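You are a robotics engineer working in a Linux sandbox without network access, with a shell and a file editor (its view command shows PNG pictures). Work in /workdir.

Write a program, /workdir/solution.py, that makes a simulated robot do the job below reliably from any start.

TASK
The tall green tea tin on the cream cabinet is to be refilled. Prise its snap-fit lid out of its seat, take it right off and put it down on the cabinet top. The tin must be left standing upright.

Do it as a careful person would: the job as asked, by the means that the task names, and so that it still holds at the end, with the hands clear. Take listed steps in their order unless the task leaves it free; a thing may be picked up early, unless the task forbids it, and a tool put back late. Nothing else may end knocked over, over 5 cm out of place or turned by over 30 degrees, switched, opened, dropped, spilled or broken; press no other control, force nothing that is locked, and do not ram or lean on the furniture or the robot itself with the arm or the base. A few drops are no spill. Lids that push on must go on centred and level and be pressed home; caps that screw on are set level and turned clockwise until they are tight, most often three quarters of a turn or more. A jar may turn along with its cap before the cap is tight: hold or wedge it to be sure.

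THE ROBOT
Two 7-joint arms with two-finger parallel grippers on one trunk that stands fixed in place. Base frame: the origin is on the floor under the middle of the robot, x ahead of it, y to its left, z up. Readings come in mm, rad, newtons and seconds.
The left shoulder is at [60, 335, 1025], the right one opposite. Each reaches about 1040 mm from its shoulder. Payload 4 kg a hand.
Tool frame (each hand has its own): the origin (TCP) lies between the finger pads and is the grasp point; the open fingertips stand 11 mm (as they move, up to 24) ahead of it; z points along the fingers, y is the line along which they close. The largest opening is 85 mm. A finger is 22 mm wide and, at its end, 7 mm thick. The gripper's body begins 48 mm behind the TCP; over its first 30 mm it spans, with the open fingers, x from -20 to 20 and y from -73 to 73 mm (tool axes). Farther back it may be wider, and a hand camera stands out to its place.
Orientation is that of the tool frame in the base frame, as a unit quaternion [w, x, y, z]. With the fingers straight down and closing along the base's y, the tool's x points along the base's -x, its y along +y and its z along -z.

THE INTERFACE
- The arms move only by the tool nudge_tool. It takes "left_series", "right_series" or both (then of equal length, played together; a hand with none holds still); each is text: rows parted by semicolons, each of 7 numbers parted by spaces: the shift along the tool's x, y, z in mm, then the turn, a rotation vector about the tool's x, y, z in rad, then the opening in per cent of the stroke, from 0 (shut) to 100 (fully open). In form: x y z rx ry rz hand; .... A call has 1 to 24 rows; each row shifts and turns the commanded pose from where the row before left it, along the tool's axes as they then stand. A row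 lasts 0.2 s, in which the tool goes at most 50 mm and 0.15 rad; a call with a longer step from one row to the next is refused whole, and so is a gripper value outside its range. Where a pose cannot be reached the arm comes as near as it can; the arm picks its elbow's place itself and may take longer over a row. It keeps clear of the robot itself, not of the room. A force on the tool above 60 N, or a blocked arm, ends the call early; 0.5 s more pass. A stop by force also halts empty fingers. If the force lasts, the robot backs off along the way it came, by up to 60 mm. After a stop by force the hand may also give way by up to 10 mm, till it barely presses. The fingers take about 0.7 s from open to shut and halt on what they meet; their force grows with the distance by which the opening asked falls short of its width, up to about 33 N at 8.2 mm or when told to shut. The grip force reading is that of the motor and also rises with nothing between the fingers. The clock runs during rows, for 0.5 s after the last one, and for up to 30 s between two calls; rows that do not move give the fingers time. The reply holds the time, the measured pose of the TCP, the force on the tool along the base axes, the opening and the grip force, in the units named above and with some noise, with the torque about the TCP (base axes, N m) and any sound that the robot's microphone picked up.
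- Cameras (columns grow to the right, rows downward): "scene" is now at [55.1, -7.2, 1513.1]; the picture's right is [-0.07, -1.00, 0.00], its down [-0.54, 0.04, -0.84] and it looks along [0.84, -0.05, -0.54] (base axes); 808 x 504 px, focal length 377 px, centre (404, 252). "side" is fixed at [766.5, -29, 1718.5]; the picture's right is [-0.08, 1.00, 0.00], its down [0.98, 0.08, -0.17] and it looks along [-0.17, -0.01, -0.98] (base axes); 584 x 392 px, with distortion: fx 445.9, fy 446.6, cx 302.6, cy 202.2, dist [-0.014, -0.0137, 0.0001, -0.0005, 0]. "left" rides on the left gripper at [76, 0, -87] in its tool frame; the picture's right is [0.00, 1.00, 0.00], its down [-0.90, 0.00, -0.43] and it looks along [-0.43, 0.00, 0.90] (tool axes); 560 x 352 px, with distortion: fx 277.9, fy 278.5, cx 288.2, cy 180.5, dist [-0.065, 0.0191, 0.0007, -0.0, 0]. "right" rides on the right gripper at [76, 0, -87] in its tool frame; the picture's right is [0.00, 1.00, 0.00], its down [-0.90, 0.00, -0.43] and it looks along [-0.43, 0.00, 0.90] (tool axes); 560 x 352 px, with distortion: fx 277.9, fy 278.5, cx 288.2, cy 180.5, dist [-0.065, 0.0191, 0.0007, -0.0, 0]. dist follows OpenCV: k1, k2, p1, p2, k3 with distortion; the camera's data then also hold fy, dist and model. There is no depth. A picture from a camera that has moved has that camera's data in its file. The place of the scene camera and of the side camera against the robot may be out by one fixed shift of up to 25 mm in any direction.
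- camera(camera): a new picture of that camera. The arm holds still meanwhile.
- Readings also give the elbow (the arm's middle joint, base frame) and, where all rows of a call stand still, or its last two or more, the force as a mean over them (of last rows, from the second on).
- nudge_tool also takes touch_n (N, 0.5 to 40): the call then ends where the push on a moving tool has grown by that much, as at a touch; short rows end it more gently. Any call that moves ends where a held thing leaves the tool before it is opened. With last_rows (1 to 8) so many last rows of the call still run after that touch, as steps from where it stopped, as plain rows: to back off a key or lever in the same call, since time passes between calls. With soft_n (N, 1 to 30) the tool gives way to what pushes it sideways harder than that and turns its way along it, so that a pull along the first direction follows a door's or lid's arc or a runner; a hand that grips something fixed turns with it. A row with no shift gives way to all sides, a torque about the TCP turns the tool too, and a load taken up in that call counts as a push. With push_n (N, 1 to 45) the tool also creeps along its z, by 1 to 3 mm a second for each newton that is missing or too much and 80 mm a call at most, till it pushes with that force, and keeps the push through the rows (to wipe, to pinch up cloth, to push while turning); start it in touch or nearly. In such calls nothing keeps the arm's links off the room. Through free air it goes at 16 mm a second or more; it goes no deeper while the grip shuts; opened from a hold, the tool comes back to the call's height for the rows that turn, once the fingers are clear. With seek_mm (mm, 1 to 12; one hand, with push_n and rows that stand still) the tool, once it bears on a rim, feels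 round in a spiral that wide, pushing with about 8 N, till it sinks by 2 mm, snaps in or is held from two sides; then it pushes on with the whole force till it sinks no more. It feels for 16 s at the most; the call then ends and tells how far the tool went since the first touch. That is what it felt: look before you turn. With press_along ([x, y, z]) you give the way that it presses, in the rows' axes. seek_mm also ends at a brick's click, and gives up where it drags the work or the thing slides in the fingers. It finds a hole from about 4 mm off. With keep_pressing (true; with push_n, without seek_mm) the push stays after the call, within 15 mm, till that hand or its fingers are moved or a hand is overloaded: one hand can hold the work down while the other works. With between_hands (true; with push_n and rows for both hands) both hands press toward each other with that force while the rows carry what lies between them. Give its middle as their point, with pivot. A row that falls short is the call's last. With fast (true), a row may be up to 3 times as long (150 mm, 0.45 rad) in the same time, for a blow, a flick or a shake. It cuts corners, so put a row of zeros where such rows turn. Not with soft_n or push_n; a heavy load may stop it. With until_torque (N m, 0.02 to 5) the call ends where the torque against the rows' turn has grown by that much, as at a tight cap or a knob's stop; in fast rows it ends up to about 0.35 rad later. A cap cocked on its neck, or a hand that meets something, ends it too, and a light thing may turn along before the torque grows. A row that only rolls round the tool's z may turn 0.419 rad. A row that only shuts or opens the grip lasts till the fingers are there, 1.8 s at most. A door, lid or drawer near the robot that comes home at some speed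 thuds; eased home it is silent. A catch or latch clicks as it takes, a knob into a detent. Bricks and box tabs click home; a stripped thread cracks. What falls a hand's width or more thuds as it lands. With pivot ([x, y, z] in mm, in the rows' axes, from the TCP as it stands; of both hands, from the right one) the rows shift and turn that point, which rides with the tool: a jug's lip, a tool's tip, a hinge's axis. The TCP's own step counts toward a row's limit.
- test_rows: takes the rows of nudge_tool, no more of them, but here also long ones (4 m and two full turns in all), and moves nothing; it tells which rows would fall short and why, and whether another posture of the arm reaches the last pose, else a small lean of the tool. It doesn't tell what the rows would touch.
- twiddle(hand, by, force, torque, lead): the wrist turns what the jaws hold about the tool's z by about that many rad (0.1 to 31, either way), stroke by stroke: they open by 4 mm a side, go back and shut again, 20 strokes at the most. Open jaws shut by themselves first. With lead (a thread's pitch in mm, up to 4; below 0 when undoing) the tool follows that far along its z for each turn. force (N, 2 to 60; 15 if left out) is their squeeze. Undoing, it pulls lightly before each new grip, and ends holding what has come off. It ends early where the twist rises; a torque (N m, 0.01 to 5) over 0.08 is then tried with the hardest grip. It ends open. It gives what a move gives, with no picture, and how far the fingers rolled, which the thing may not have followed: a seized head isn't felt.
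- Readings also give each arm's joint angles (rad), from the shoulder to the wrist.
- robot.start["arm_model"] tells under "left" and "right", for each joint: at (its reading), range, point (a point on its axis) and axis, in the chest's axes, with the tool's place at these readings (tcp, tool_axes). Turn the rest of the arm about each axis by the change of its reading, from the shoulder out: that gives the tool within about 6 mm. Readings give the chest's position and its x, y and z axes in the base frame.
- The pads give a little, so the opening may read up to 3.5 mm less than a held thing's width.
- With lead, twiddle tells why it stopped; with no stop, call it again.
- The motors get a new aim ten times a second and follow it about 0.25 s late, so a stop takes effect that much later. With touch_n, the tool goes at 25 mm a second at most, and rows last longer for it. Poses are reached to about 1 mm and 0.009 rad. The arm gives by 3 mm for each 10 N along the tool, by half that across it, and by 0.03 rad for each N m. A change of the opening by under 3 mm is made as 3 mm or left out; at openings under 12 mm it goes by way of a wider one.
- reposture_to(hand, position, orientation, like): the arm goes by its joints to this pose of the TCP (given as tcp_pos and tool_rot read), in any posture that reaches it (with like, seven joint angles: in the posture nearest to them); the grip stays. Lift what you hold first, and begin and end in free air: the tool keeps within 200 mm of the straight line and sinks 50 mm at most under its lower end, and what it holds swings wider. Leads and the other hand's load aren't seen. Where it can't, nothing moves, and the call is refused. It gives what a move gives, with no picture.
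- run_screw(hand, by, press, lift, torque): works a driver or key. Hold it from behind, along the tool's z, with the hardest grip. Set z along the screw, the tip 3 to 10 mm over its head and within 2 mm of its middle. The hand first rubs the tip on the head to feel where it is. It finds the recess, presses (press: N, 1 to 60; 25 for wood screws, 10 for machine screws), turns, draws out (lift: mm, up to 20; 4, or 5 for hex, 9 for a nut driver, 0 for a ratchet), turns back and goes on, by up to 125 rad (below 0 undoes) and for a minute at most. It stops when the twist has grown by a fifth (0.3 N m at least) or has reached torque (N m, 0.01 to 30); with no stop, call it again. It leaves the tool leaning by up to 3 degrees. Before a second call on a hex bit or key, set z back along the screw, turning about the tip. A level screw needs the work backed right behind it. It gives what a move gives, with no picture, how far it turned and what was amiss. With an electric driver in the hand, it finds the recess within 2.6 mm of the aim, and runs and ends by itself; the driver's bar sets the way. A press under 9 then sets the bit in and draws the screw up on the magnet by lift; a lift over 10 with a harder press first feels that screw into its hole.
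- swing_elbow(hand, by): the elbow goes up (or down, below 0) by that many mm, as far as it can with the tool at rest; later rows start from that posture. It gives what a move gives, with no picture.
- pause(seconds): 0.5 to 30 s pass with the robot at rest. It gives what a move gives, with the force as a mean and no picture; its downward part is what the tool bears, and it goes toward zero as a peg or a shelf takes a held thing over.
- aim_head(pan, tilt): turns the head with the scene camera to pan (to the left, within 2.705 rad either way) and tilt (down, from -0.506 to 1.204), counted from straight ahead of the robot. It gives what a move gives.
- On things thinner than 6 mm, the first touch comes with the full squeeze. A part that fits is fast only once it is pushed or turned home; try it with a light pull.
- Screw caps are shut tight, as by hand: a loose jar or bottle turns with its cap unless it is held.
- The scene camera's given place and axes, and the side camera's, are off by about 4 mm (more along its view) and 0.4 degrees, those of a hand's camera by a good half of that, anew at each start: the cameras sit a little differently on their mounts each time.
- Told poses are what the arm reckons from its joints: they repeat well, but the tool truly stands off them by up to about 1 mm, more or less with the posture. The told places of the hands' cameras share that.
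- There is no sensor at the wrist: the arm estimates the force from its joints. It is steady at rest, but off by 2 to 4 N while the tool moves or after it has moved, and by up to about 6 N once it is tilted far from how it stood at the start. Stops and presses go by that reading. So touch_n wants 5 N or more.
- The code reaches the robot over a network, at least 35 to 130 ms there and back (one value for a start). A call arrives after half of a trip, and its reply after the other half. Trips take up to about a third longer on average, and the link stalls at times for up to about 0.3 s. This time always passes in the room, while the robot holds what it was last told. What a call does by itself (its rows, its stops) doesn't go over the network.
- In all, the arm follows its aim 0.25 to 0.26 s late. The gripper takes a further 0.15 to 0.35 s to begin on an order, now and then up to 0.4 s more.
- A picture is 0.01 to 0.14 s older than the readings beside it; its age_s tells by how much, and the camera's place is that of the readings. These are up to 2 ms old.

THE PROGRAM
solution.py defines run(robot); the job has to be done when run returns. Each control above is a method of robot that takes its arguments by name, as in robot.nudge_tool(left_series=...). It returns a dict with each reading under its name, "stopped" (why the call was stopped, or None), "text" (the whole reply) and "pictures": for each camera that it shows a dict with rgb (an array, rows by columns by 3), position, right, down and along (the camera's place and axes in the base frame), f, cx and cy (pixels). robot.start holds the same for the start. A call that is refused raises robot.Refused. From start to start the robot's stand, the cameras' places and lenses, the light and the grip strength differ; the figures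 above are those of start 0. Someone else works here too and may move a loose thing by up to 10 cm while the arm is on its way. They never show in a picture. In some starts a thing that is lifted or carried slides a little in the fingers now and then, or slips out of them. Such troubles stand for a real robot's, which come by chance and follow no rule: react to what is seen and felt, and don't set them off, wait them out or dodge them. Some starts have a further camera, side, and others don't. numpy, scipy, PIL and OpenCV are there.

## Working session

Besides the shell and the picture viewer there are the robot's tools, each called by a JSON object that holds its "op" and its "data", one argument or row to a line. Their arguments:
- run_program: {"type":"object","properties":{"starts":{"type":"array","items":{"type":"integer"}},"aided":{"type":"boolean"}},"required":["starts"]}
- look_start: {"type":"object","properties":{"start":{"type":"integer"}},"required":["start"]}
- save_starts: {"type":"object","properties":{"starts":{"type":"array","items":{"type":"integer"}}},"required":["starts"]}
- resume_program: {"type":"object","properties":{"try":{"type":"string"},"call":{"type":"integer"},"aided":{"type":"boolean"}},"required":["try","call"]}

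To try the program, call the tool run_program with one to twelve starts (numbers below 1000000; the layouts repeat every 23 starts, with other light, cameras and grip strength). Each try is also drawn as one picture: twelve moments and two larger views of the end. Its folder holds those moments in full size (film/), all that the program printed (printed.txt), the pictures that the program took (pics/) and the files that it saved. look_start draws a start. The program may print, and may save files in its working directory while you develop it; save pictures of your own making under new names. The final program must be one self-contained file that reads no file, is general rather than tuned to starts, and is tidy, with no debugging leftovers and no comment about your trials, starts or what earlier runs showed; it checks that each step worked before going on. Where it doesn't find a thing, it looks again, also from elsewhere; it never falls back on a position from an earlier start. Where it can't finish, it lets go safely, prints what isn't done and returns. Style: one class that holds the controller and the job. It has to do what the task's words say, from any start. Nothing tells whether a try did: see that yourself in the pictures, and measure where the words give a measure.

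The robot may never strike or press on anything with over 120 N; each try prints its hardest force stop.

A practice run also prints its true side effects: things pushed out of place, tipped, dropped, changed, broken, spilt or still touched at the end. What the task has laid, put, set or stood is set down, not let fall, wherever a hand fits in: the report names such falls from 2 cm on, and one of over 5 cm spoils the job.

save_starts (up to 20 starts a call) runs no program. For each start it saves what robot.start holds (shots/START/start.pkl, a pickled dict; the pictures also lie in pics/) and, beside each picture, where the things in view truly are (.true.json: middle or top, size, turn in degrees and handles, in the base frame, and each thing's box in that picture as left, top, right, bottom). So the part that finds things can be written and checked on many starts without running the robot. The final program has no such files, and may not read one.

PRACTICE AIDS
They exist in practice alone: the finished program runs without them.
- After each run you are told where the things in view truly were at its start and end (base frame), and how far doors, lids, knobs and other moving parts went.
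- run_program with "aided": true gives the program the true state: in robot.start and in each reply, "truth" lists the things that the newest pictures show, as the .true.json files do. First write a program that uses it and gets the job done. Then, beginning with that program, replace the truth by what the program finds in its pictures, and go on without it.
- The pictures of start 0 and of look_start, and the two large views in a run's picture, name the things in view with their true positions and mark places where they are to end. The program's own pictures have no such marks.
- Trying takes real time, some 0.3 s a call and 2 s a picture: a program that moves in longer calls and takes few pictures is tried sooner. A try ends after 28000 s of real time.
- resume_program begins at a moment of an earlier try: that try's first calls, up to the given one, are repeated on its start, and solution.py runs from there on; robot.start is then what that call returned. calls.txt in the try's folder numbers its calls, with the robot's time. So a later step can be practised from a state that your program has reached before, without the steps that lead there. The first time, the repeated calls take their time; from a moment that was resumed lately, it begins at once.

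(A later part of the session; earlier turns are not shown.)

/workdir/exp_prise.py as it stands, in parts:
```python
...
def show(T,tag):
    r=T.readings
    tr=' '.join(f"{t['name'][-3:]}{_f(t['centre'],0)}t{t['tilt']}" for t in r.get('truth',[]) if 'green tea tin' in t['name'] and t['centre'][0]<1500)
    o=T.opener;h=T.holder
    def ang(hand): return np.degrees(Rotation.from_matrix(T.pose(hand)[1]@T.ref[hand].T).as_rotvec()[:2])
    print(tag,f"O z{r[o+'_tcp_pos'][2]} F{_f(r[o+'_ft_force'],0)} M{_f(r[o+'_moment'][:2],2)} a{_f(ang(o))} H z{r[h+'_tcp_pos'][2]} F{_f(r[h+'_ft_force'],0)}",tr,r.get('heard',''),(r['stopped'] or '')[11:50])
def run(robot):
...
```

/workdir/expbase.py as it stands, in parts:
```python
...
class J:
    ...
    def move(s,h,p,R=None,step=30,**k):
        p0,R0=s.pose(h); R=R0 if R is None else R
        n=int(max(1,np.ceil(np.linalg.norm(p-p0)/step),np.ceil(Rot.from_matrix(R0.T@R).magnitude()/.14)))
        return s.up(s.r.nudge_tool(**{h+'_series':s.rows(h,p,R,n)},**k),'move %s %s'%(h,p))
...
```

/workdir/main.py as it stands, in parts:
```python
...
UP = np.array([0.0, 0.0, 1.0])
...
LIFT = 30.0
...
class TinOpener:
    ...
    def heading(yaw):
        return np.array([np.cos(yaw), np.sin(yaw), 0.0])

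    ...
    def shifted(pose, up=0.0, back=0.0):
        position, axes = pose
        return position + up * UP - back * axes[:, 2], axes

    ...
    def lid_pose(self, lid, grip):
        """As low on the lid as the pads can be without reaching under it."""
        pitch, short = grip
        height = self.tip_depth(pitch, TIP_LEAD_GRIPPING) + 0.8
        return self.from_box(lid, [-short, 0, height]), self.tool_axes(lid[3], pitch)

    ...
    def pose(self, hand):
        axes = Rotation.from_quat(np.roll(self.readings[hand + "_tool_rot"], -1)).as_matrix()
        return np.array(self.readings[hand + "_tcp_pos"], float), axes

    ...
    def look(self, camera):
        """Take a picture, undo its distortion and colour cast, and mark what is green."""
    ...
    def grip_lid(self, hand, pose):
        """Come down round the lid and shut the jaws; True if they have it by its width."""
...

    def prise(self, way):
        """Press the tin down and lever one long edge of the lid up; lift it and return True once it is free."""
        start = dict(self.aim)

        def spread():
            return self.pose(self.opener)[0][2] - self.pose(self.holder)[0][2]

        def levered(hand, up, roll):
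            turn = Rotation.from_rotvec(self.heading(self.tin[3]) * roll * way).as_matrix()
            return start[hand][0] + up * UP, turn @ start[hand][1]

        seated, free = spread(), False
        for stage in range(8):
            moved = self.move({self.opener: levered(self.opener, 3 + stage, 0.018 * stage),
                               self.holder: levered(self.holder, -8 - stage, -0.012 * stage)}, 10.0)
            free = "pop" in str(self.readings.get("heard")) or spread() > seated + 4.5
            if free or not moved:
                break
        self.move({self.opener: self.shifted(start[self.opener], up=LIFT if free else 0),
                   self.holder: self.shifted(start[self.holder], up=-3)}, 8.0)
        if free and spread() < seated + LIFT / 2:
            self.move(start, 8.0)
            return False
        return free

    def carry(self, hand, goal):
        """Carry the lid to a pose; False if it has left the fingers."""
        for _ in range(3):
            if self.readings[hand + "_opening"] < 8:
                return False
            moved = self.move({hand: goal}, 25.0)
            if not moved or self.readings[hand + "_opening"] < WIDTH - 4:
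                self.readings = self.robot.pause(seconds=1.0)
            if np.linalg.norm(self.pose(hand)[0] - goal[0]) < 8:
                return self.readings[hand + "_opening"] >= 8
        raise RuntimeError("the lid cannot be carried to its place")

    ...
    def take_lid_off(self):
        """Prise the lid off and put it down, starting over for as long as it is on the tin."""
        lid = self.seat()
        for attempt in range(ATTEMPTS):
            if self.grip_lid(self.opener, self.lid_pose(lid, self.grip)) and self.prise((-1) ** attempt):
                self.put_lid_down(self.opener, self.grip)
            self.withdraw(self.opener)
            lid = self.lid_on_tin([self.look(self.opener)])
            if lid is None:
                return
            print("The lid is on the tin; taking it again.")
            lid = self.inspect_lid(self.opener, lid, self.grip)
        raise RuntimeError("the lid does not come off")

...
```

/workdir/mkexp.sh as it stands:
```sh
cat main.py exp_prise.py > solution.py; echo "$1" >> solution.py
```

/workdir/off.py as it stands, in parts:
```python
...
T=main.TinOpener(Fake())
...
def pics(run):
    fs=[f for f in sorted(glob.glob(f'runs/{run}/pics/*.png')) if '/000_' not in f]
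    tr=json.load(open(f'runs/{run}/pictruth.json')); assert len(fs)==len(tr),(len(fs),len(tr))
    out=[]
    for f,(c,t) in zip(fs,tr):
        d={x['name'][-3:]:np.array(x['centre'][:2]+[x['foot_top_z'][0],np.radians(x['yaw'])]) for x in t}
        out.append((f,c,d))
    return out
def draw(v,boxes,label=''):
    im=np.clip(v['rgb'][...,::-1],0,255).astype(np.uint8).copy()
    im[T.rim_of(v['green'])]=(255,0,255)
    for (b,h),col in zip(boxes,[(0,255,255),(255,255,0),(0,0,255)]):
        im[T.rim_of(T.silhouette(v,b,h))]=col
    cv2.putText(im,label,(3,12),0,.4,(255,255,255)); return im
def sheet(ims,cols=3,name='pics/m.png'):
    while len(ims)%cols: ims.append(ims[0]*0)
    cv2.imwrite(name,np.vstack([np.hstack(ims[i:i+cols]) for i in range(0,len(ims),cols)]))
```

{"op": "resume_program", "data": {
  "try": "010_start10",
  "call": 22,
  "aided": true
}}

```text
start 10: the program ran to its end; ended at 58 s after 11 calls; force stops 0; side effects: tea tin near is still touched; tea tin near lid is still touched; picture: runs/012_start10/film.png
truly, at the start (base frame, mm): green tea tin middle [890.0, 0.0, 832.0], turned 0.0 degrees
truly, at the end (base frame, mm): green tea tin middle [892.0, -1.0, 832.0], turned -1.0 degrees; green tea tin lid middle [890.0, 2.0, 941.0], turned 0.0 degrees; cream cabinet top drawer key middle [821.0, -98.0, 684.0], turned to -0.0 degrees (shut 0.0, open 90.0); red badge blank middle [1105.0, -85.0, 759.0], turned -90.0 degrees; cream cabinet top drawer middle [965.0, -107.0, 590.0], slid to 0.0 (shut 0.0, open 285.0); red membership book middle [1135.0, 15.0, 757.0], turned -90.0 degrees; pad of statements middle [1145.0, 135.0, 758.0], turned -90.0 degrees; blue badge blank middle [1175.0, -85.0, 759.0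], turned -90.0 degrees; seal embosser ram middle [1205.0, -200.0, 837.0], slid to -1.0 (shut -1.0, open 31.0); paid stamp middle [1260.0, -20.0, 794.0], turned -90.0 degrees; seal embosser middle [1195.0, -200.0, 838.0], turned -90.0 degrees; folded newspaper middle [1000.0, 225.0, 462.0], its own corners [[858.0, 306.0, 440.0], [859.0, 136.0, 445.0], [1148.0, 145.0, 462.0], [1141.0, 315.0, 463.0]], 100% lying open; grey-green rag middle [1168.0, 321.0, 774.0], its own corners [[1109.0, 391.0, 759.0], [1223.0, 343.0, 761.0], [1179.0, 165.0, 775.0], [1182.0, 379.0, 797.0]], 30% lying open; ink pad middle [1315.0, 105.0, 763.0], turned -90.0 degrees; seal embosser lever middle [1225.0, -254.0, 1010.0], turned to 0.0 degrees (shut 0.0, open 70.0)
truly, parts that move: cream cabinet top drawer key turns from 0 (shut) to 90 (open) degrees: -0 at the start, -0 to -0 on the way, -0 at the end; cream cabinet top drawer slides from 0 (shut) to 285 (open) mm: 0 at the start, 0 to 0 on the way, 0 at the end; seal embosser ram slides from -1 (shut) to 31 (open) mm: -1 at the start, -1 to -1 on the way, -1 at the end; seal embosser lever turns from 0 (shut) to 70 (open) degrees: 0 at the start, 0 to 0 on the way, 0 at the end
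grip O z932.0 F[-0,-1,-1] M[0.29,-0.17] a[0.0,0.0] H z811.6 F[-2,-3,1] tin[890,0,833]t0 lid[890,0,919]t0  
3,0.00 O z932.0 F[2,-1,-5] M[0.35,-0.22] a[0.1,0.0] H z811.6 F[-6,-2,9] tin[891,0,833]t0 lid[891,0,919]t0  
5,0.00 O z932.2 F[3,-1,-8] M[0.31,-0.28] a[-0.0,-0.1] H z811.7 F[-6,-2,10] tin[891,-1,833]t0 lid[891,-1,920]t0  
7,0.00 O z932.3 F[1,-1,-8] M[0.26,-0.47] a[-0.1,-0.1] H z811.8 F[-5,-2,12] tin[892,-1,833]t0 lid[891,0,920]t0  
9,0.00 O z932.4 F[2,-1,-8] M[0.28,-0.41] a[0.1,0.0] H z811.8 F[-5,-2,14] tin[891,-1,833]t0 lid[891,-1,920]t0  
11,0.00 O z932.5 F[1,-2,-9] M[0.28,-0.54] a[-0.1,0.1] H z811.8 F[-6,-2,15] tin[892,-1,833]t0 lid[891,0,920]t0  
13,0.00 O z932.4 F[2,-2,-9] M[0.33,-0.48] a[-0.0,0.2] H z811.7 F[-7,-2,17] tin[892,-1,833]t0 lid[891,-1,920]t0  
15,0.00 O z932.2 F[2,-2,-9] M[0.37,-0.48] a[-0.0,0.4] H z811.5 F[-8,-2,19] tin[892,-1,833]t0 lid[891,-1,920]t0  
17,0.00 O z957.5 F[-2,-1,0] M[0.21,-0.19] a[0.2,-0.1] H z811.3 F[-9,-1,21] tin[892,-1,832]t0 lid[890,3,945]t1 pop
```

```bash
cd /workdir && python3 - <<'EOF'
import pickle,numpy as np
s=pickle.load(open('shots/0/start.pkl','rb'))
for j in (s['arm_model']['right']['joints'] if 'joints' in s['arm_model']['right'] else s['arm_model']['right'].items()): print(j)
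print([k for k in s])
EOF
cat kin.py | head -50
sed -i "s|tr,r.get('heard','')|_f(r[o+'_joint angles'],3),_f(r[o+'_tcp_pos'][:2]),tr,r.get('heard','')|" exp_prise.py; sh mkexp.sh "SHORT=28; DZ=1; PLAN=[(3+4*s,0,-12,0) for s in range(10)]"
```

```text
('at', [-0.54018, 0.37891, -1.25629, 1.54968, 0.36128, 1.47515, 2.41257])
('range', [[-3.05433, 3.05433], [-2.19911, 2.19911], [-3.05433, 3.05433], [0.03491, 2.53073], [-3.05433, 3.05433], [-2.04204, 2.04204], [-3.05433, 3.05433]])
('point', [[60.0, -330.0, -128.4], [57.2, -334.6, 0.0], [120.7, -380.1, 195.5], [183.6, -415.6, 393.1], [334.5, -272.7, 375.6], [413.0, -202.3, 365.6], [413.0, -202.1, 198.1]])
('axis', [[0.0, 0.0, 1.0], [0.5143, 0.8576, 0.0], [-0.3173, 0.1903, -0.929], [-0.5985, 0.7197, 0.3518], [-0.7421, -0.6635, 0.0948], [-0.6665, 0.7455, 0.0], [-0.0005, -0.0004, 1.0]])
('slides', [False, False, False, False, False, False, False])
('tcp', [413.0, -202.0, 56.1])
('tool_axes', [[-1.0, -0.0005, -0.0005], [-0.0005, 1.0, 0.0004], [0.0005, 0.0004, -1.0]])
['stopped', 'text', 'time_s', 'left_tcp_pos', 'left_tool_rot', 'left_ft_force', 'left_moment', 'left_opening', 'left_finger_force', 'left_joint angles', 'left_elbow', 'right_tcp_pos', 'right_tool_rot', 'right_ft_force', 'right_moment', 'right_opening', 'right_finger_force', 'right_joint angles', 'right_elbow', 'chest position', 'chest axes', 'head pan, tilt', 'pictures', 'arm_model']
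import pickle,numpy as np
from scipy.spatial.transform import Rotation as Rot
from scipy.optimize import least_squares
d=pickle.load(open('shots/0/start.pkl','rb'))
M=d['arm_model']; C=np.array(d['chest position'])
def fk(h,q):
    m=M[h]; R=np.eye(3); t=np.zeros(3); pts=[]
    for a,p,q0,qi in zip(m['axis'],m['point'],m['at'],q):
        a=np.array(a);p=np.array(p)
        pts.append(R@p+t+C)
        r=Rot.from_rotvec(a/np.linalg.norm(a)*(qi-q0)).as_matrix()
        t=t+R@(p-r@p); R=R@r
    return R@np.array(m['tcp'])+t+C, R@np.array(m['tool_axes']).T, np.array(pts)
def frame(yaw,pitch):
    z=np.array([np.cos(yaw)*np.cos(pitch),np.sin(yaw)*np.cos(pitch),-np.sin(pitch)])
    y=np.array([np.sin(yaw),-np.cos(yaw),0]); return np.c_[np.cross(y,z),y,z]
def ik(h,p,R,q0):
    rg=np.array(M[h]['range'])
    def f(q):
        pp,RR,_=fk(h,q); return np.r_[pp-p,300*Rot.from_matrix(RR@R.T).as_rotvec(),0.5*(q-q0)]
    s=least_squares(f,np.clip(q0,rg[:,0]+.01,rg[:,1]-.01),bounds=(rg[:,0],rg[:,1]))
    return s.x,np.linalg.norm(s.fun[:6])
if __name__=='__main__':
    np.set_printoptions(precision=2,suppress=True,linewidth=200)
    for h in('left','right'):
        q0=np.array(M[h]['at']); q0[6]-=np.pi
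        for p,pit in [((700,0,815),5),((870,0,815),5),((870,-50,815),5),((970,-50,815),5),((720,0,815),5),((870,0,928),35),((870,0,928),45),((970,0,928),30),((720,0,928),35),((870,-150,770),35)]:
            q,e=ik(h,np.array(p),frame(0,np.radians(pit)),q0)
            pts=fk(h,q)[2]
            print(h,p,pit,q,round(e,1),pts[3],pts[5])
```

{"op": "resume_program", "data": {
  "try": "010_start10",
  "call": 22,
  "aided": true
}}

```text
start 10: the program ran to its end; ended at 55 s after 6 calls; force stops 0; side effects: tea tin near is still touched; tea tin near lid is still touched; picture: runs/013_start10/film.png
truly, at the start (base frame, mm): green tea tin middle [890.0, 0.0, 832.0], turned 0.0 degrees
truly, at the end (base frame, mm): green tea tin middle [892.0, -1.0, 832.0], turned -1.0 degrees; green tea tin lid middle [890.0, 1.0, 929.0], turned 0.0 degrees; cream cabinet top drawer key middle [821.0, -98.0, 684.0], turned to -0.0 degrees (shut 0.0, open 90.0); red badge blank middle [1105.0, -85.0, 759.0], turned -90.0 degrees; cream cabinet top drawer middle [965.0, -107.0, 590.0], slid to 0.0 (shut 0.0, open 285.0); red membership book middle [1135.0, 15.0, 757.0], turned -90.0 degrees; pad of statements middle [1145.0, 135.0, 758.0], turned -90.0 degrees; blue badge blank middle [1175.0, -85.0, 759.0], turned -90.0 degrees; seal embosser ram middle [1205.0, -200.0, 837.0], slid to -1.0 (shut -1.0, open 31.0); paid stamp middle [1260.0, -20.0, 794.0], turned -90.0 degrees; seal embosser middle [1195.0, -200.0, 838.0], turned -90.0 degrees; folded newspaper middle [1000.0, 225.0, 462.0], its own corners [[858.0, 306.0, 440.0], [859.0, 136.0, 445.0], [1148.0, 145.0, 462.0], [1141.0, 315.0, 463.0]], 100% lying open; grey-green rag middle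 [1168.0, 321.0, 774.0], its own corners [[1109.0, 391.0, 759.0], [1223.0, 343.0, 761.0], [1179.0, 165.0, 775.0], [1182.0, 379.0, 797.0]], 30% lying open; ink pad middle [1315.0, 105.0, 763.0], turned -90.0 degrees; seal embosser lever middle [1225.0, -254.0, 1010.0], turned to 0.0 degrees (shut 0.0, open 70.0)
truly, parts that move: cream cabinet top drawer key turns from 0 (shut) to 90 (open) degrees: -0 at the start, -0 to -0 on the way, -0 at the end; cream cabinet top drawer slides from 0 (shut) to 285 (open) mm: 0 at the start, 0 to 0 on the way, 0 at the end; seal embosser ram slides from -1 (shut) to 31 (open) mm: -1 at the start, -1 to -1 on the way, -1 at the end; seal embosser lever turns from 0 (shut) to 70 (open) degrees: 0 at the start, 0 to 0 on the way, 0 at the end
grip O z932.0 F[-0,-1,-1] M[0.29,-0.17] a[0.0,0.0] H z811.6 F[-2,-3,1] [0.222,1.175,-0.885,0.993,1.854,0.911,-1.464] [862.5,-0.9] tin[890,0,833]t0 lid[890,0,919]t0  
3,0.00 O z932.0 F[2,-0,-5] M[0.34,-0.23] a[0.1,0.0] H z811.6 F[-8,-1,13] [0.223,1.176,-0.883,0.988,1.852,0.913,-1.463] [862.9,-1.3] tin[891,0,832]t0 lid[891,0,919]t0  
7,0.00 O z932.2 F[4,-0,-9] M[0.39,-0.44] a[0.1,-0.1] H z811.7 F[-7,-2,13] [0.222,1.175,-0.881,0.991,1.854,0.913,-1.468] [862.8,-1.6] tin[891,-1,833]t0 lid[891,-1,919]t0  
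11,0.00 O z941.9 F[-1,-1,1] M[0.18,-0.02] a[0.0,0.0] H z811.5 F[-5,-2,12] [0.223,1.162,-0.888,0.984,1.834,0.918,-1.443] [861.6,-0.1] tin[892,-1,832]t0 lid[890,1,929]t0 pop
```

```bash
cd /workdir && cat >> exp_prise.py <<'EOF'
    if EXTRA:
        T.move({'right':start['right']},10.0); show(T,'back')
        for n in EXTRA:
            T.readings=robot.nudge_tool(right_series='; '.join(['0 0 0 0 0 0 0']*10),push_n=n,press_along=(start['right'][1].T@UP).tolist()); show(T,f'push{n}')
            print(T.readings['text'][:300].replace('\n',' | '))
EOF
sh mkexp.sh "SHORT=28; DZ=-16; PLAN=[(3+5*s,0,-25,0) for s in range(7)]; EXTRA=[15,25]"
```

```text
(no output)
```

{"op": "resume_program", "data": {
  "try": "010_start10",
  "call": 22,
  "aided": true
}}

```text
start 10: the program ran to its end; ended at 65 s after 13 calls; force stops 0; side effects: tea tin near is still touched; tea tin near lid is still touched; picture: runs/014_start10/film.png
truly, at the start (base frame, mm): green tea tin middle [890.0, 0.0, 832.0], turned 0.0 degrees
truly, at the end (base frame, mm): green tea tin middle [889.0, -4.0, 840.0], turned -1.0 degrees; green tea tin lid middle [887.0, -3.0, 926.0], turned -1.0 degrees; cream cabinet top drawer key middle [821.0, -98.0, 684.0], turned to -0.0 degrees (shut 0.0, open 90.0); red badge blank middle [1105.0, -85.0, 759.0], turned -90.0 degrees; cream cabinet top drawer middle [965.0, -107.0, 590.0], slid to 0.0 (shut 0.0, open 285.0); red membership book middle [1135.0, 15.0, 757.0], turned -90.0 degrees; pad of statements middle [1145.0, 135.0, 758.0], turned -90.0 degrees; blue badge blank middle [1175.0, -85.0, 759.0], turned -90.0 degrees; seal embosser ram middle [1205.0, -200.0, 837.0], slid to -1.0 (shut -1.0, open 31.0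); paid stamp middle [1260.0, -20.0, 794.0], turned -90.0 degrees; seal embosser middle [1195.0, -200.0, 838.0], turned -90.0 degrees; folded newspaper middle [1000.0, 225.0, 462.0], its own corners [[858.0, 306.0, 440.0], [859.0, 136.0, 445.0], [1148.0, 145.0, 462.0], [1141.0, 315.0, 463.0]], 100% lying open; grey-green rag middle [1168.0, 321.0, 774.0], its own corners [[1109.0, 391.0, 759.0], [1223.0, 343.0, 761.0], [1179.0, 165.0, 775.0], [1182.0, 379.0, 797.0]], 30% lying open
truly, parts that move: cream cabinet top drawer key turns from 0 (shut) to 90 (open) degrees: -0 at the start, -0 to -0 on the way, -0 at the end; cream cabinet top drawer slides from 0 (shut) to 285 (open) mm: 0 at the start, 0 to 0 on the way, 0 at the end; seal embosser ram slides from -1 (shut) to 31 (open) mm: -1 at the start, -1 to -1 on the way, -1 at the end; seal embosser lever turns from 0 (shut) to 70 (open) degrees: 0 at the start, 0 to 0 on the way, 0 at the end
-0.885,1.005,1.899,0.913,-1.504] [862.2,-0.8] tin[890,0,833]t0 lid[891,0,919]t0  
3,0.00 O z914.4 F[3,-0,-3] M[0.22,-0.14] a[0.1,-0.0] H z811.2 F[-13,0,23] [0.223,1.204,-0.883,0.995,1.895,0.918,-1.503] [863.0,-1.6] tin[891,-1,832]t0 lid[891,-1,919]t0  
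8,0.00 O z914.5 F[7,1,-8] M[0.34,-0.18] a[0.1,0.2] H z811.0 F[-14,0,24] [0.225,1.204,-0.883,0.993,1.892,0.918,-1.499] [863.3,-1.9] tin[892,-1,832]t0 lid[892,-1,919]t0  
13,0.00 O z914.5 F[8,0,-9] M[0.50,-0.36] a[0.0,0.3] H z810.9 F[-13,-0,23] [0.225,1.204,-0.883,0.990,1.885,0.918,-1.492] [863.4,-2.1] tin[892,-1,832]t0 lid[892,-1,919]t0  
18,0.00 O z914.6 F[10,2,-8] M[0.26,-0.35] a[0.1,0.7] H z810.8 F[-12,-2,23] [0.225,1.204,-0.887,0.984,1.876,0.920,-1.484] [863.7,-2.3] tin[892,-2,833]t0 lid[892,-2,919]t0  
23,0.00 O z914.7 F[9,1,-8] M[0.36,-0.46] a[-0.0,0.8] H z810.8 F[-13,-0,23] [0.225,1.204,-0.888,0.981,1.869,0.922,-1.475] [863.5,-2.4] tin[892,-2,833]t0 lid[891,-2,919]t0  
28,0.00 O z914.8 F[10,2,-9] M[0.41,-0.50] a[-0.1,1.0] H z810.9 F[-13,-1,23] [0.225,1.203,-0.890,0.979,1.864,0.923,-1.468] [863.0,-2.6] tin[891,-2,833]t0 lid[891,-2,920]t0  
33,0.00 O z915.1 F[-0,-0,1] M[0.22,-0.17] a[-0.1,1.4] H z811.0 F[-2,-5,1] [0.230,1.197,-0.878,0.972,1.838,0.918,-1.456] [863.0,-2.8] tin[891,-2,833]t0 lid[891,-2,920]t0  row 1 (right hand): the arm was blocked
back O z914.9 F[-2,-4,3] M[0.11,0.28] a[-0.2,0.8] H z811.1 F[-2,-2,1] [0.230,1.196,-0.869,0.986,1.857,0.913,-1.478] [862.2,-1.6] tin[891,-1,833]t1 lid[890,-1,920]t1  
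push15 O z922.0 F[2,-3,-9] M[0.20,-0.57] a[-0.5,0.9] H z818.0 F[-5,-2,8] [0.234,1.185,-0.867,0.979,1.838,0.918,-1.457] [862.5,-2.3] tin[891,-2,840]t1 lid[890,-2,927]t1  
time_s: 61.6 | left_tcp_pos: [864.6, 0.0, 818.0] | left_tool_rot: [0.01, 0.731, -0.004, 0.683] | left_ft_force: [-4.7, -1.6, 7.8] | left_mean force: [-4.47, -1.41, 6.31] | left_moment: [-0.63, -0.3, 0.53] | left_opening: 69.9 | left_finger_force: 35.0 | left_joint angles: [0.295, 1.504, -0.625, 1.129, 2.819, 1.201,
push25 O z923.5 F[0,-2,-2] M[0.40,-0.05] a[-0.9,4.0] H z818.9 F[-1,-2,3] [0.246,1.176,-0.859,0.927,1.723,0.927,-1.353] [860.0,-3.1] tin[889,-4,841]t1 lid[888,-3,928]t1  row 10 (right hand): the arm was blocke
time_s: 64.7 | left_tcp_pos: [862.7, -1.6, 818.9] | left_tool_rot: [0.013, 0.728, -0.003, 0.685] | left_ft_force: [-1.2, -2.1, 2.9] | left_mean force: [-7.25, -1.45, 7.81] | left_moment: [-0.53, -0.22, 0.25] | left_opening: 69.9 | left_finger_force: 35.5 | left_joint angles: [0.298, 1.506, -0.623, 1.133, 2.824, 1.2
```

```bash
cd /workdir && sed -i "s|_f(r\[o+'_joint angles'\],3),_f(r\[o+'_tcp_pos'\]\[:2\]),|r[o+'_opening'],|" exp_prise.py && sh mkexp.sh "SHORT=10; DZ=-4; PLAN=[(0,0.02*s,-6,-0.012*s) for s in range(1,9)]; EXTRA=[]"
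```

```text
(no output)
```

{"op": "resume_program", "data": {
  "try": "010_start10",
  "call": 22,
  "aided": true
}}

```text
start 10: the program ran to its end; ended at 55 s after 8 calls; force stops 0; side effects: tea tin near is still touched; tea tin near lid is still touched; picture: runs/015_start10/film.png
truly, at the start (base frame, mm): green tea tin middle [890.0, 0.0, 832.0], turned 0.0 degrees
truly, at the end (base frame, mm): green tea tin middle [891.0, 1.0, 833.0], turned -1.0 degrees; green tea tin lid middle [889.0, 4.0, 925.0], turned 0.0 degrees; cream cabinet top drawer key middle [821.0, -98.0, 684.0], turned to -0.0 degrees (shut 0.0, open 90.0); red badge blank middle [1105.0, -85.0, 759.0], turned -90.0 degrees; cream cabinet top drawer middle [965.0, -107.0, 590.0], slid to 0.0 (shut 0.0, open 285.0); red membership book middle [1135.0, 15.0, 757.0], turned -90.0 degrees; pad of statements middle [1145.0, 135.0, 758.0], turned -90.0 degrees; blue badge blank middle [1175.0, -85.0, 759.0], turned -90.0 degrees; seal embosser ram middle [1205.0, -200.0, 837.0], slid to -1.0 (shut -1.0, open 31.0); paid stamp middle [1260.0, -20.0, 794.0], turned -90.0 degrees; seal embosser middle [1195.0, -200.0, 838.0], turned -90.0 degrees; folded newspaper middle [1000.0, 225.0, 462.0], its own corners [[858.0, 306.0, 440.0], [859.0, 136.0, 445.0], [1148.0, 145.0, 462.0], [1141.0, 315.0, 463.0]], 100% lying open; seal embosser lever middle [1225.0, -254.0, 1010.0], turned to 0.0 degrees (shut 0.0, open 70.0); grey-green rag middle [1168.0, 321.0, 774.0], its own corners [[1109.0, 391.0, 759.0], [1223.0, 343.0, 761.0], [1179.0, 165.0, 775.0], [1182.0, 379.0, 797.0]], 30% lying open; ink pad middle [1315.0, 105.0, 763.0], turned -90.0 degrees
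truly, parts that move: cream cabinet top drawer key turns from 0 (shut) to 90 (open) degrees: -0 at the start, -0 to -0 on the way, -0 at the end; cream cabinet top drawer slides from 0 (shut) to 285 (open) mm: 0 at the start, 0 to 0 on the way, 0 at the end; seal embosser ram slides from -1 (shut) to 31 (open) mm: -1 at the start, -1 to -1 on the way, -1 at the end; seal embosser lever turns from 0 (shut) to 70 (open) degrees: 0 at the start, 0 to 0 on the way, 0 at the end
grip O z926.9 F[0,-1,-2] M[0.26,-0.30] a[0.0,0.0] H z811.6 F[-2,-2,1] 69.9 tin[890,0,833]t0 lid[890,0,919]t0  
0,0.02 O z926.8 F[2,-0,-1] M[-0.26,-0.28] a[0.2,-0.1] H z811.6 F[-5,-2,7] 69.9 tin[890,0,833]t0 lid[890,0,919]t0  
0,0.04 O z926.8 F[2,-1,-1] M[-0.89,-0.27] a[0.3,-0.1] H z811.7 F[-6,-1,6] 69.9 tin[891,-1,833]t0 lid[891,-1,919]t0  
0,0.06 O z926.8 F[1,-1,-2] M[-1.32,-0.42] a[0.4,-0.3] H z811.7 F[-6,-2,5] 69.9 tin[891,-1,833]t0 lid[891,-1,919]t0  
0,0.08 O z927.2 F[1,-1,-1] M[-1.65,-0.39] a[1.2,-0.4] H z811.9 F[-6,-3,6] 69.9 tin[891,-1,833]t0 lid[891,-2,920]t1  
0,0.10 O z932.9 F[-0,-1,5] M[-0.12,-0.24] a[5.5,-0.4] H z812.5 F[-5,-2,8] 69.9 tin[891,1,833]t1 lid[889,4,925]t5 pop
```

```bash
cd /workdir && for s in 0 6 4 1 2; do for d in runs/005_start$s runs/004_start$s; do [ -d $d ] || continue; [ $d = runs/004_start0 ] && continue; echo "== $d"; f=$d/log.txt; [ -f $f ] || f=$d/printed.txt; grep -B42 -m1 " pop" $f | grep "^    right" | cut -c11-80 | tail -n 14; done; done
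```

```text
== runs/005_start0
[830.2, -0.4, 930.3] [1.8, 0.0, -8.9] [0.01, -0.41, -0.14] 70.0 32.7
[830.3, 0.4, 931.5] [2.5, -0.4, -12.5] [0.0, -0.44, -0.11] 70.0 32.4
[830.1, 0.1, 930.5] [1.5, 0.7, -13.7] [0.0, -0.54, -0.21] 70.0 32.6
[830.5, 0.3, 930.2] [2.7, 0.9, -13.3] [0.02, -0.56, -0.12] 70.0 32.1
[830.4, -0.0, 930.3] [3.9, 1.9, -13.3] [0.08, -0.48, -0.25] 70.0 32.3
[830.3, 0.1, 930.4] [4.8, 0.7, -12.9] [0.17, -0.31, -0.06] 70.0 32.5
[829.9, -0.2, 930.5] [7.2, 0.2, -13.3] [0.2, -0.17, -0.23] 70.0 32.8
[829.7, -0.3, 930.6] [6.6, 0.4, -12.8] [0.18, -0.25, -0.28] 70.0 32.6
[829.6, -0.5, 930.5] [7.2, -0.1, -13.5] [0.2, -0.2, -0.16] 70.0 32.2
[829.9, -0.5, 930.5] [6.5, -0.4, -14.0] [0.18, -0.35, -0.03] 70.0 33.0
[829.5, -0.6, 930.6] [7.6, -0.2, -14.4] [0.21, -0.38, -0.08] 70.0 32.4
[829.8, -0.7, 930.6] [7.4, -0.1, -14.3] [0.24, -0.37, -0.12] 70.0 32.2
[829.7, -0.7, 930.7] [8.8, 0.8, -14.8] [0.19, -0.36, -0.2] 70.0 32.7
[829.9, -0.8, 930.6] [9.5, 1.1, -14.7] [0.24, -0.34, -0.24] 70.0 32.2
== runs/005_start6
[829.9, -0.2, 930.9] [-0.3, -0.6, -5.3] [-0.51, 0.02, -0.14] 70.0 29.9
[830.5, -0.2, 931.9] [0.7, -0.4, -8.8] [-0.34, -0.06, -0.15] 70.0 30.1
[831.0, -0.4, 932.8] [2.3, 0.3, -10.9] [-0.54, -0.08, -0.17] 70.0 29.6
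[830.0, -0.1, 932.5] [1.1, 0.4, -12.5] [-0.46, -0.1, -0.35] 70.0 30.9
[830.7, -0.6, 931.7] [1.9, 0.1, -11.6] [-0.41, 0.03, -0.27] 70.0 30.7
[830.3, -0.7, 931.9] [2.6, 0.0, -11.3] [-0.37, 0.0, -0.27] 70.0 30.7
[830.4, -0.8, 931.9] [2.5, 0.1, -11.5] [-0.33, 0.01, -0.27] 70.0 30.6
[830.5, -0.8, 931.9] [2.5, -0.6, -11.4] [-0.33, -0.01, -0.24] 70.0 30.
[830.3, -0.8, 932.0] [3.1, 0.1, -12.0] [-0.32, -0.01, -0.24] 70.0 30.6
[830.5, -0.8, 932.0] [3.3, -0.3, -11.6] [-0.27, 0.0, -0.26] 70.0 30.5
[830.5, -0.8, 932.1] [3.7, -0.2, -11.7] [-0.25, -0.03, -0.25] 70.0 30.
[830.4, -0.9, 932.1] [4.2, 0.1, -11.6] [-0.25, -0.01, -0.28] 70.0 30.8
[830.3, -0.9, 932.2] [4.7, 0.3, -11.7] [-0.24, -0.03, -0.29] 70.0 30.2
[830.2, -1.0, 932.3] [5.3, 0.5, -11.8] [-0.23, -0.04, -0.29] 70.0 30.4
== runs/005_start4
[880.1, -49.5, 929.8] [0.9, -3.7, -0.2] [0.41, 0.1, 0.34] 85.3 0.0
[879.7, -49.5, 930.5] [0.4, -1.1, 0.2] [0.34, 0.0, 0.05] 69.9 24.7
[879.6, -49.6, 930.5] [1.4, 0.0, -2.7] [0.43, -0.15, 0.04] 69.9 24.7
[879.9, -49.2, 930.8] [0.9, -0.3, -6.5] [0.31, -0.22, -0.04] 69.9 24.6
[881.0, -49.2, 932.1] [0.7, -0.3, -9.1] [0.38, -0.13, 0.06] 69.9 24.2
[880.6, -49.8, 930.8] [1.4, -0.5, -9.1] [0.39, -0.08, 0.17] 69.9 24.6
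[880.6, -49.9, 930.9] [2.1, 0.0, -9.1] [0.41, -0.14, 0.13] 69.9 24.7
[880.7, -49.7, 930.8] [2.6, -0.2, -9.0] [0.38, -0.14, 0.14] 69.9 24.4
[880.3, -49.8, 931.1] [3.5, 0.0, -9.3] [0.42, -0.17, -0.05] 69.9 24.1
[880.4, -49.8, 931.1] [3.6, -0.1, -9.1] [0.39, -0.17, -0.03] 69.9 25.2
[880.4, -49.9, 931.1] [3.9, 0.1, -8.8] [0.35, -0.16, -0.09] 69.9 24.7
[880.4, -50.1, 931.2] [4.1, -0.1, -9.1] [0.32, -0.1, -0.07] 69.9 24.8
[880.5, -50.5, 931.5] [5.1, 0.2, -9.3] [0.31, -0.17, -0.16] 69.9 24.7
[880.0, -50.4, 931.6] [4.4, 0.2, -8.7] [0.29, -0.19, -0.11] 69.9 24.3
== runs/004_start1
[470.8, -272.1, 1087.9] [0.1, 0.1, 0.1] [-0.04, 0.06, -0.01] 85.2 0.1
[768.4, -149.9, 1031.6] [-0.6, -2.6, -1.9] [0.14, -0.65, 0.51] 85.2 0.
[768.5, -150.2, 1031.9] [-0.5, -2.4, -1.8] [0.13, -0.64, 0.47] 85.2 0.
[768.4, -49.8, 1003.1] [1.4, -2.6, -2.1] [0.33, -0.34, 0.54] 85.2 0.0
[768.0, -50.0, 1003.2] [1.4, -3.0, -2.2] [0.32, -0.36, 0.55] 85.2 0.0
[768.0, -50.0, 1003.2] [1.3, -3.0, -2.1] [0.31, -0.36, 0.56] 85.2 0.0
[875.4, -49.3, 927.6] [-0.3, -1.3, -2.2] [0.08, -0.56, 0.24] 85.2 0.1
[875.2, -50.5, 928.2] [0.4, -5.6, -0.6] [0.43, -0.67, 1.51] 70.0 36.8
[875.4, -51.0, 928.3] [2.6, -6.3, -1.3] [-0.08, -0.45, 0.04] 70.0 36.5
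[875.7, -51.0, 928.3] [3.2, -4.9, -4.2] [0.13, -0.32, 0.52] 70.0 36.8
[875.7, -50.8, 928.3] [4.3, -4.4, -6.2] [-0.01, -0.34, 0.32] 70.0 36.7
[875.7, -50.8, 928.4] [4.0, -5.1, -8.4] [0.04, -0.46, 0.51] 70.0 36.9
== runs/004_start2
[768.3, 0.4, 1002.1] [0.0, 0.3, 1.1] [0.1, 0.01, 0.06] 85.2 0.0
[768.3, 0.4, 1002.0] [0.0, 0.3, 1.1] [0.1, 0.0, 0.08] 85.2 0.1
[875.9, -0.6, 928.4] [-0.2, 1.3, -0.1] [-0.01, -0.32, -0.06] 85.2 0.0
[875.6, -0.6, 928.0] [1.4, 1.2, -0.6] [0.03, -0.24, 0.24] 70.0 27.2
[875.8, -0.8, 928.0] [1.2, 1.0, -2.6] [-0.09, -0.14, -0.19] 70.0 27.3
[876.3, -0.8, 928.7] [0.3, 1.0, -7.5] [-0.14, -0.4, -0.07] 70.0 27.6
[876.1, -0.8, 928.4] [1.7, 1.8, -7.4] [-0.05, -0.53, -0.18] 70.0 27.1
[876.4, -0.9, 928.6] [1.6, 1.6, -7.3] [0.04, -0.35, -0.15] 70.0 27.2
[876.2, -0.6, 928.7] [1.3, 1.2, -7.1] [0.01, -0.35, -0.11] 70.0 28.1
[876.2, -0.9, 928.7] [1.7, 1.1, -7.9] [0.04, -0.46, -0.02] 70.0 27.7
[876.0, -0.9, 928.8] [3.0, 1.5, -7.7] [0.09, -0.45, -0.17] 70.0 27.9
[875.8, -1.1, 928.7] [3.3, 1.5, -8.2] [0.05, -0.44, -0.21] 70.0 27.1
[875.6, -1.1, 928.8] [3.9, 1.9, -8.6] [0.04, -0.54, -0.16] 70.0 27.3
[875.4, -1.1, 928.9] [4.5, 2.1, -8.6] [0.06, -0.56, -0.19] 70.0 27.3
```

```bash
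cd /workdir && cp main.py main_v1.py && python3 - <<'EOF'
s=open('main.py').read()
a=s.index('    def prise(self, way):'); b=s.index('    def carry(self')
s=s[:a]+'''    def prise(self, way):
        """Press the tin down, lever one long edge of the lid up and lift; True if the lid came away."""
        start = dict(self.aim)

        def spread():
            return self.pose(self.opener)[0][2] - self.pose(self.holder)[0][2]

        def levered(hand, up, roll=0.0):
            turn = Rotation.from_rotvec(self.heading(self.tin[3]) * roll * way).as_matrix()
            return start[hand][0] + up * UP, turn @ start[hand][1]

        seated = spread()
        for stage in range(1, 9):
            roll = 0.022 * stage
            moved = self.move({self.opener: levered(self.opener, 3 + stage / 2, roll),
                               self.holder: levered(self.holder, -10, -0.6 * roll)}, 10.0)
            if not moved or "pop" in str(self.readings.get("heard")) or spread() > seated + 6:
                break
        self.move({self.opener: levered(self.opener, 18, roll / 2), self.holder: levered(self.holder, -14)}, 15.0)
        free = spread() > seated + 10
        self.move({self.opener: levered(self.opener, LIFT if free else 0), self.holder: levered(self.holder, -3)}, 8.0)
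        return free

'''+s[b:]
s=s.replace('''            if self.grip_lid(self.opener, self.lid_pose(lid, self.grip)) and self.prise((-1) ** attempt):''','''            pose = self.shifted(self.lid_pose(lid, self.grip), up=-4.0)
            if self.grip_lid(self.opener, pose) and self.prise((-1) ** attempt):''')
open('main.py','w').write(s)
EOF
cat main.py devtail.py > solution.py
```

```text
(no output)
```

{"op": "run_program", "data": {
  "starts": [0,4,6,12],
  "aided": true
}}

```text
start 0: the program ran to its end; ended at 135 s after 86 calls; force stops 0; side effects: none; picture: runs/016_start0/film.png
truly, at the start (base frame, mm): green tea tin middle [840.0, 0.0, 832.0], turned 0.0 degrees; green tea tin lid middle [840.0, 0.0, 919.0], turned 0.0 degrees
truly, at the end (base frame, mm): green tea tin middle [842.0, 3.0, 832.0], turned 1.0 degrees; cream cabinet top drawer key middle [771.0, -98.0, 684.0], turned to -0.0 degrees (shut 0.0, open 90.0); green tea tin lid middle [890.0, -267.0, 764.0], turned 1.0 degrees
truly, parts that move: cream cabinet top drawer key turns from 0 (shut) to 90 (open) degrees: -0 at the start, -0 to -0 on the way, -0 at the end; cream cabinet top drawer slides from 0 (shut) to 285 (open) mm: 0 at the start, 0 to 0 on the way, 0 at the end; seal embosser ram slides from -1 (shut) to 31 (open) mm: -1 at the start, -1 to -1 on the way, -1 at the end; seal embosser lever turns from 0 (shut) to 70 (open) degrees: 0 at the start, 0 to 0 on the way, 0 at the end; badge press ram slides from -1 (shut) to 31 (open) mm: -1 at the start, -1 to -1 on the way, -1 at the end; cream cabinet middle drawer slides from 0 (shut) to 285 (open) mm: 0 at the start, 0 to 0 on the way, 0 at the end; badge press lever turns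 from 0 (shut) to 70 (open) degrees: 0 at the start, 0 to 0 on the way, 0 at the end
The lid slipped out of the fingers.
The lid is on the tin; taking it again.
The lid is on the tin; taking it again.
Done: the tin stands open and its lid lies on the cabinet top.

start 4: the program ran to its end; ended at 78 s after 47 calls; force stops 0; side effects: none; picture: runs/016_start4/film.png
truly, at the start (base frame, mm): green tea tin middle [890.0, -50.0, 832.0], turned 0.0 degrees
truly, at the end (base frame, mm): green tea tin middle [891.0, -49.0, 832.0], turned 0.0 degrees; cream cabinet top drawer key middle [821.0, -148.0, 684.0], turned to -0.0 degrees (shut 0.0, open 90.0); green tea tin lid middle [941.0, -320.0, 764.0], turned 0.0 degrees
truly, parts that move: cream cabinet top drawer key turns from 0 (shut) to 90 (open) degrees: -0 at the start, -0 to -0 on the way, -0 at the end; cream cabinet top drawer slides from 0 (shut) to 285 (open) mm: 0 at the start, 0 to 0 on the way, 0 at the end; seal embosser ram slides from -1 (shut) to 31 (open) mm: -1 at the start, -1 to -1 on the way, -1 at the end; seal embosser lever turns from 0 (shut) to 70 (open) degrees: 0 at the start, 0 to 0 on the way, 0 at the end; badge press ram slides from -1 (shut) to 31 (open) mm: -1 at the start, -1 to -1 on the way, -1 at the end
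Done: the tin stands open and its lid lies on the cabinet top.

start 6: the program ran to its end; ended at 85 s after 47 calls; force stops 0; side effects: none; picture: runs/016_start6/film.png
truly, at the start (base frame, mm): green tea tin middle [840.0, 0.0, 832.0], turned 0.0 degrees
truly, at the end (base frame, mm): green tea tin middle [841.0, 1.0, 832.0], turned -1.0 degrees; cream cabinet top drawer key middle [771.0, -98.0, 684.0], turned to -0.0 degrees (shut 0.0, open 90.0); green tea tin lid middle [892.0, -261.0, 764.0], turned -1.0 degrees
truly, parts that move: cream cabinet top drawer key turns from 0 (shut) to 90 (open) degrees: -0 at the start, -0 to -0 on the way, -0 at the end; cream cabinet top drawer slides from 0 (shut) to 285 (open) mm: 0 at the start, 0 to 0 on the way, 0 at the end; seal embosser ram slides from -1 (shut) to 31 (open) mm: -1 at the start, -1 to -1 on the way, -1 at the end; seal embosser lever turns from 0 (shut) to 70 (open) degrees: 0 at the start, 0 to 0 on the way, 0 at the end; badge press ram slides from -1 (shut) to 31 (open) mm: -1 at the start, -1 to -1 on the way, -1 at the end; badge press lever turns from 0 (shut) to 70 (open) degrees: 0 at the start, 0 to 0 on the way, 0 at the end
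Done: the tin stands open and its lid lies on the cabinet top.

start 12: the program ran to its end; ended at 79 s after 46 calls; force stops 0; side effects: none; picture: runs/016_start12/film.png
truly, at the start (base frame, mm): green tea tin middle [890.0, 0.0, 832.0], turned 0.0 degrees
truly, at the end (base frame, mm): green tea tin middle [891.0, 2.0, 832.0], turned 1.0 degrees; green tea tin lid middle [929.0, -263.0, 764.0], turned 0.0 degrees; cream cabinet top drawer key middle [821.0, -98.0, 684.0], turned to -0.0 degrees (shut 0.0, open 90.0)
truly, parts that move: cream cabinet top drawer key turns from 0 (shut) to 90 (open) degrees: -0 at the start, -0 to -0 on the way, -0 at the end; cream cabinet top drawer slides from 0 (shut) to 285 (open) mm: 0 at the start, 0 to 0 on the way, 0 at the end; seal embosser ram slides from -1 (shut) to 31 (open) mm: -1 at the start, -1 to -1 on the way, -1 at the end; seal embosser lever turns from 0 (shut) to 70 (open) degrees: 0 at the start, 0 to 0 on the way, 0 at the end; badge press ram slides from -1 (shut) to 31 (open) mm: -1 at the start, -1 to -1 on the way, -1 at the end
Done: the tin stands open and its lid lies on the cabinet top.
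```

```bash
cd /workdir; cat > pl.sh <<'EOF'
# prise parts of a log
for d in "$@"; do echo "== $d"; grep -v " cam " runs/$d/log.txt | sed 's/ q\[[^]]*\]//; s/nudge //; s/L\[[-0-9.]*,[-0-9.]*,/L[/; s/R\[[-0-9.]*,[-0-9.]*,/R[/; s/ spot .*|//' | awk '/FEEL_LEVEL/{p=1} /LID_ON_TIN None/{p=0} p' | grep -E "L\[.*R\[|PRISE|LID|left the" | cut -c1-170; done
EOF
sh pl.sh 016_start0 016_start4 016_start6 016_start12
```

```text
== 016_start0
27 54.8 L[813.5] F[-6,1,11] M0.4 o70.0/33 R[925.1] F[3,1,-9] M-0.66 o70.0/33 tin[841,2,833]y0t0 lid[841,2,919]y0t0  
28 55.5 L[813.8] F[-2,2,11] M-0.04 o70.0/32 R[926.8] F[1,-1,-7] M-0.42 o70.0/34 tin[842,3,833]y0t1 lid[841,3,921]y0t1 pop 
29 56.3 L[812.8] F[-4,2,14] M-0.05 o70.0/32 R[943.8] F[2,-0,-4] M0.04 o70.0/32 tin[844,3,832]y1t0 lid[841,3,938]y0t1  
30 57.3 L[812.8] F[-2,1,4] M-0.1 o70.0/33 R[954.4] F[2,3,-3] M-0.25 o70.0/31 tin[842,3,833]y1t0 lid[840,3,949]y0t1  
   PRISE True m0.00 tin[842,3,833]y1t0 lid[840,3,949]y0t1
31 59.7 R[954.6] F[3,0,-4] M0.11 o0.0/26 tin[842,3,832]y1t0 lid[858,-123,764]y25t0 thud row 6 (right hand): the held thing left the tool; the commanded 
32 pause 61.2 L[812.8] F[-2,-0,2] M-0.05 o70.0/32 R[954.5] F[3,0,-4] M0.12 o0.0/25 tin[842,3,833]y1t0 lid[858,-123,764]y25t0  
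   LID_ON_TIN [821.0,-7.5,909.9] y1.0 m0.55 tin[842,3,833]y1t0 lid[858,-123,764]y25t0
   INSPECT_LID [821.0,-7.5,909.9] y1.0 m0.07 tin[842,3,833]y1t0 lid[858,-123,764]y25t0
   LID_ON_TIN [821.5,-7.4,909.9] y1.2 m0.54 tin[842,3,833]y1t0 lid[858,-123,764]y25t0
   INSPECT_LID [821.5,-7.4,909.9] y1.2 m0.09 tin[842,3,833]y1t0 lid[858,-123,764]y25t0
== 016_start4
27 51.6 L[807.0] F[-3,0,8] M0.51 o69.9/24 R[925.7] F[4,-1,-4] M-0.11 o69.9/25 tin[890,-52,833]y0t0 lid[890,-52,919]y0t0  
28 52.4 L[806.9] F[-3,0,8] M0.76 o70.5/24 R[926.0] F[3,-2,-5] M-0.47 o69.9/25 tin[891,-52,833]y0t0 lid[891,-53,920]y0t1  
29 53.1 L[807.4] F[-2,2,7] M0.42 o69.9/24 R[929.7] F[1,-2,-1] M0.42 o69.9/24 tin[891,-50,833]y0t1 lid[890,-51,923]y0t4 pop 
30 53.9 L[806.4] F[-2,2,10] M-0.04 o69.9/25 R[943.6] F[0,-3,-2] M0.26 o69.9/24 tin[891,-51,832]y0t0 lid[891,-52,937]y0t2  
31 54.8 L[806.4] F[3,0,1] M-0.16 o69.9/25 R[954.8] F[1,-4,-1] M0.27 o69.9/24 tin[891,-51,833]y0t0 lid[891,-52,948]y0t0  
   PRISE True m0.00 tin[891,-51,833]y0t0 lid[891,-52,948]y0t0
== 016_start6
27 54.5 L[811.4] F[-4,0,10] M0.12 o70.0/30 R[926.1] F[3,0,-3] M-0.71 o70.0/30 tin[840,0,833]y-1t0 lid[840,-1,919]y-1t0  
28 55.4 L[811.4] F[-3,-1,9] M0.61 o70.0/30 R[926.4] F[2,-0,-4] M-1.22 o70.0/30 tin[841,-1,833]y-1t0 lid[841,-1,920]y-1t0  
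29 56.3 L[811.2] F[-2,-0,9] M0.8 o70.0/31 R[926.9] F[1,-0,-6] M-1.62 o70.0/31 tin[841,-1,833]y-1t0 lid[841,-1,920]y-1t0 pop 
30 57.8 L[811.0] F[-4,-1,12] M-0.3 o70.0/30 R[944.0] F[-2,-1,-3] M-0.4 o70.0/30 tin[841,-1,832]y-1t0 lid[841,-1,937]y-1t1  
31 58.9 L[811.1] F[3,-2,0] M-0.54 o70.0/31 R[955.3] F[-1,-3,-2] M-0.31 o70.0/30 tin[841,0,833]y-2t0 lid[841,-1,948]y-1t1  
   PRISE True m0.00 tin[841,0,833]y-2t0 lid[841,-1,948]y-1t1
== 016_start12
27 52.8 L[808.7] F[-0,3,12] M0.14 o70.5/28 R[925.3] F[1,1,-4] M-0.55 o69.9/28 tin[891,1,833]y0t0 lid[891,1,919]y0t0  
28 53.6 L[808.7] F[3,2,12] M0.46 o70.5/27 R[929.8] F[0,2,0] M-0.22 o69.9/28 tin[892,2,833]y1t0 lid[890,2,924]y0t2 pop 
29 54.4 L[808.4] F[2,1,16] M0.02 o70.5/27 R[943.6] F[0,2,0] M-0.37 o69.9/28 tin[892,1,832]y1t0 lid[890,1,938]y0t1  
30 55.5 L[808.5] F[5,-1,6] M-0.19 o69.9/27 R[955.1] F[1,2,1] M-0.18 o69.9/28 tin[891,1,833]y1t0 lid[890,1,949]y0t1  
   PRISE True m0.00 tin[891,1,833]y1t0 lid[890,1,949]y0t1
```

```bash
cd /workdir && cat > t1.py <<'EOF'
from off import *
P=pics(sys.argv[1]); ims=[]
for k in map(int,sys.argv[2:]):
    f,c,d=P[k]; v=T.look(f)
    ims.append(draw(v,[],f'{k} {c}'))
print(len(P),[c[0] for f,c,d in P]); sheet(ims,3)
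EOF
python3 t1.py 016_start0 1 2 5 6 7 10 11 14 15
```

```text
24 ['s', 'r', 'l', 'r', 'l', 'r', 'l', 'r', 'r', 'r', 'r', 'r', 'r', 'r', 'r', 'r', 'l', 'r', 'l', 'r', 'r', 'l', 'r', 'l']
```

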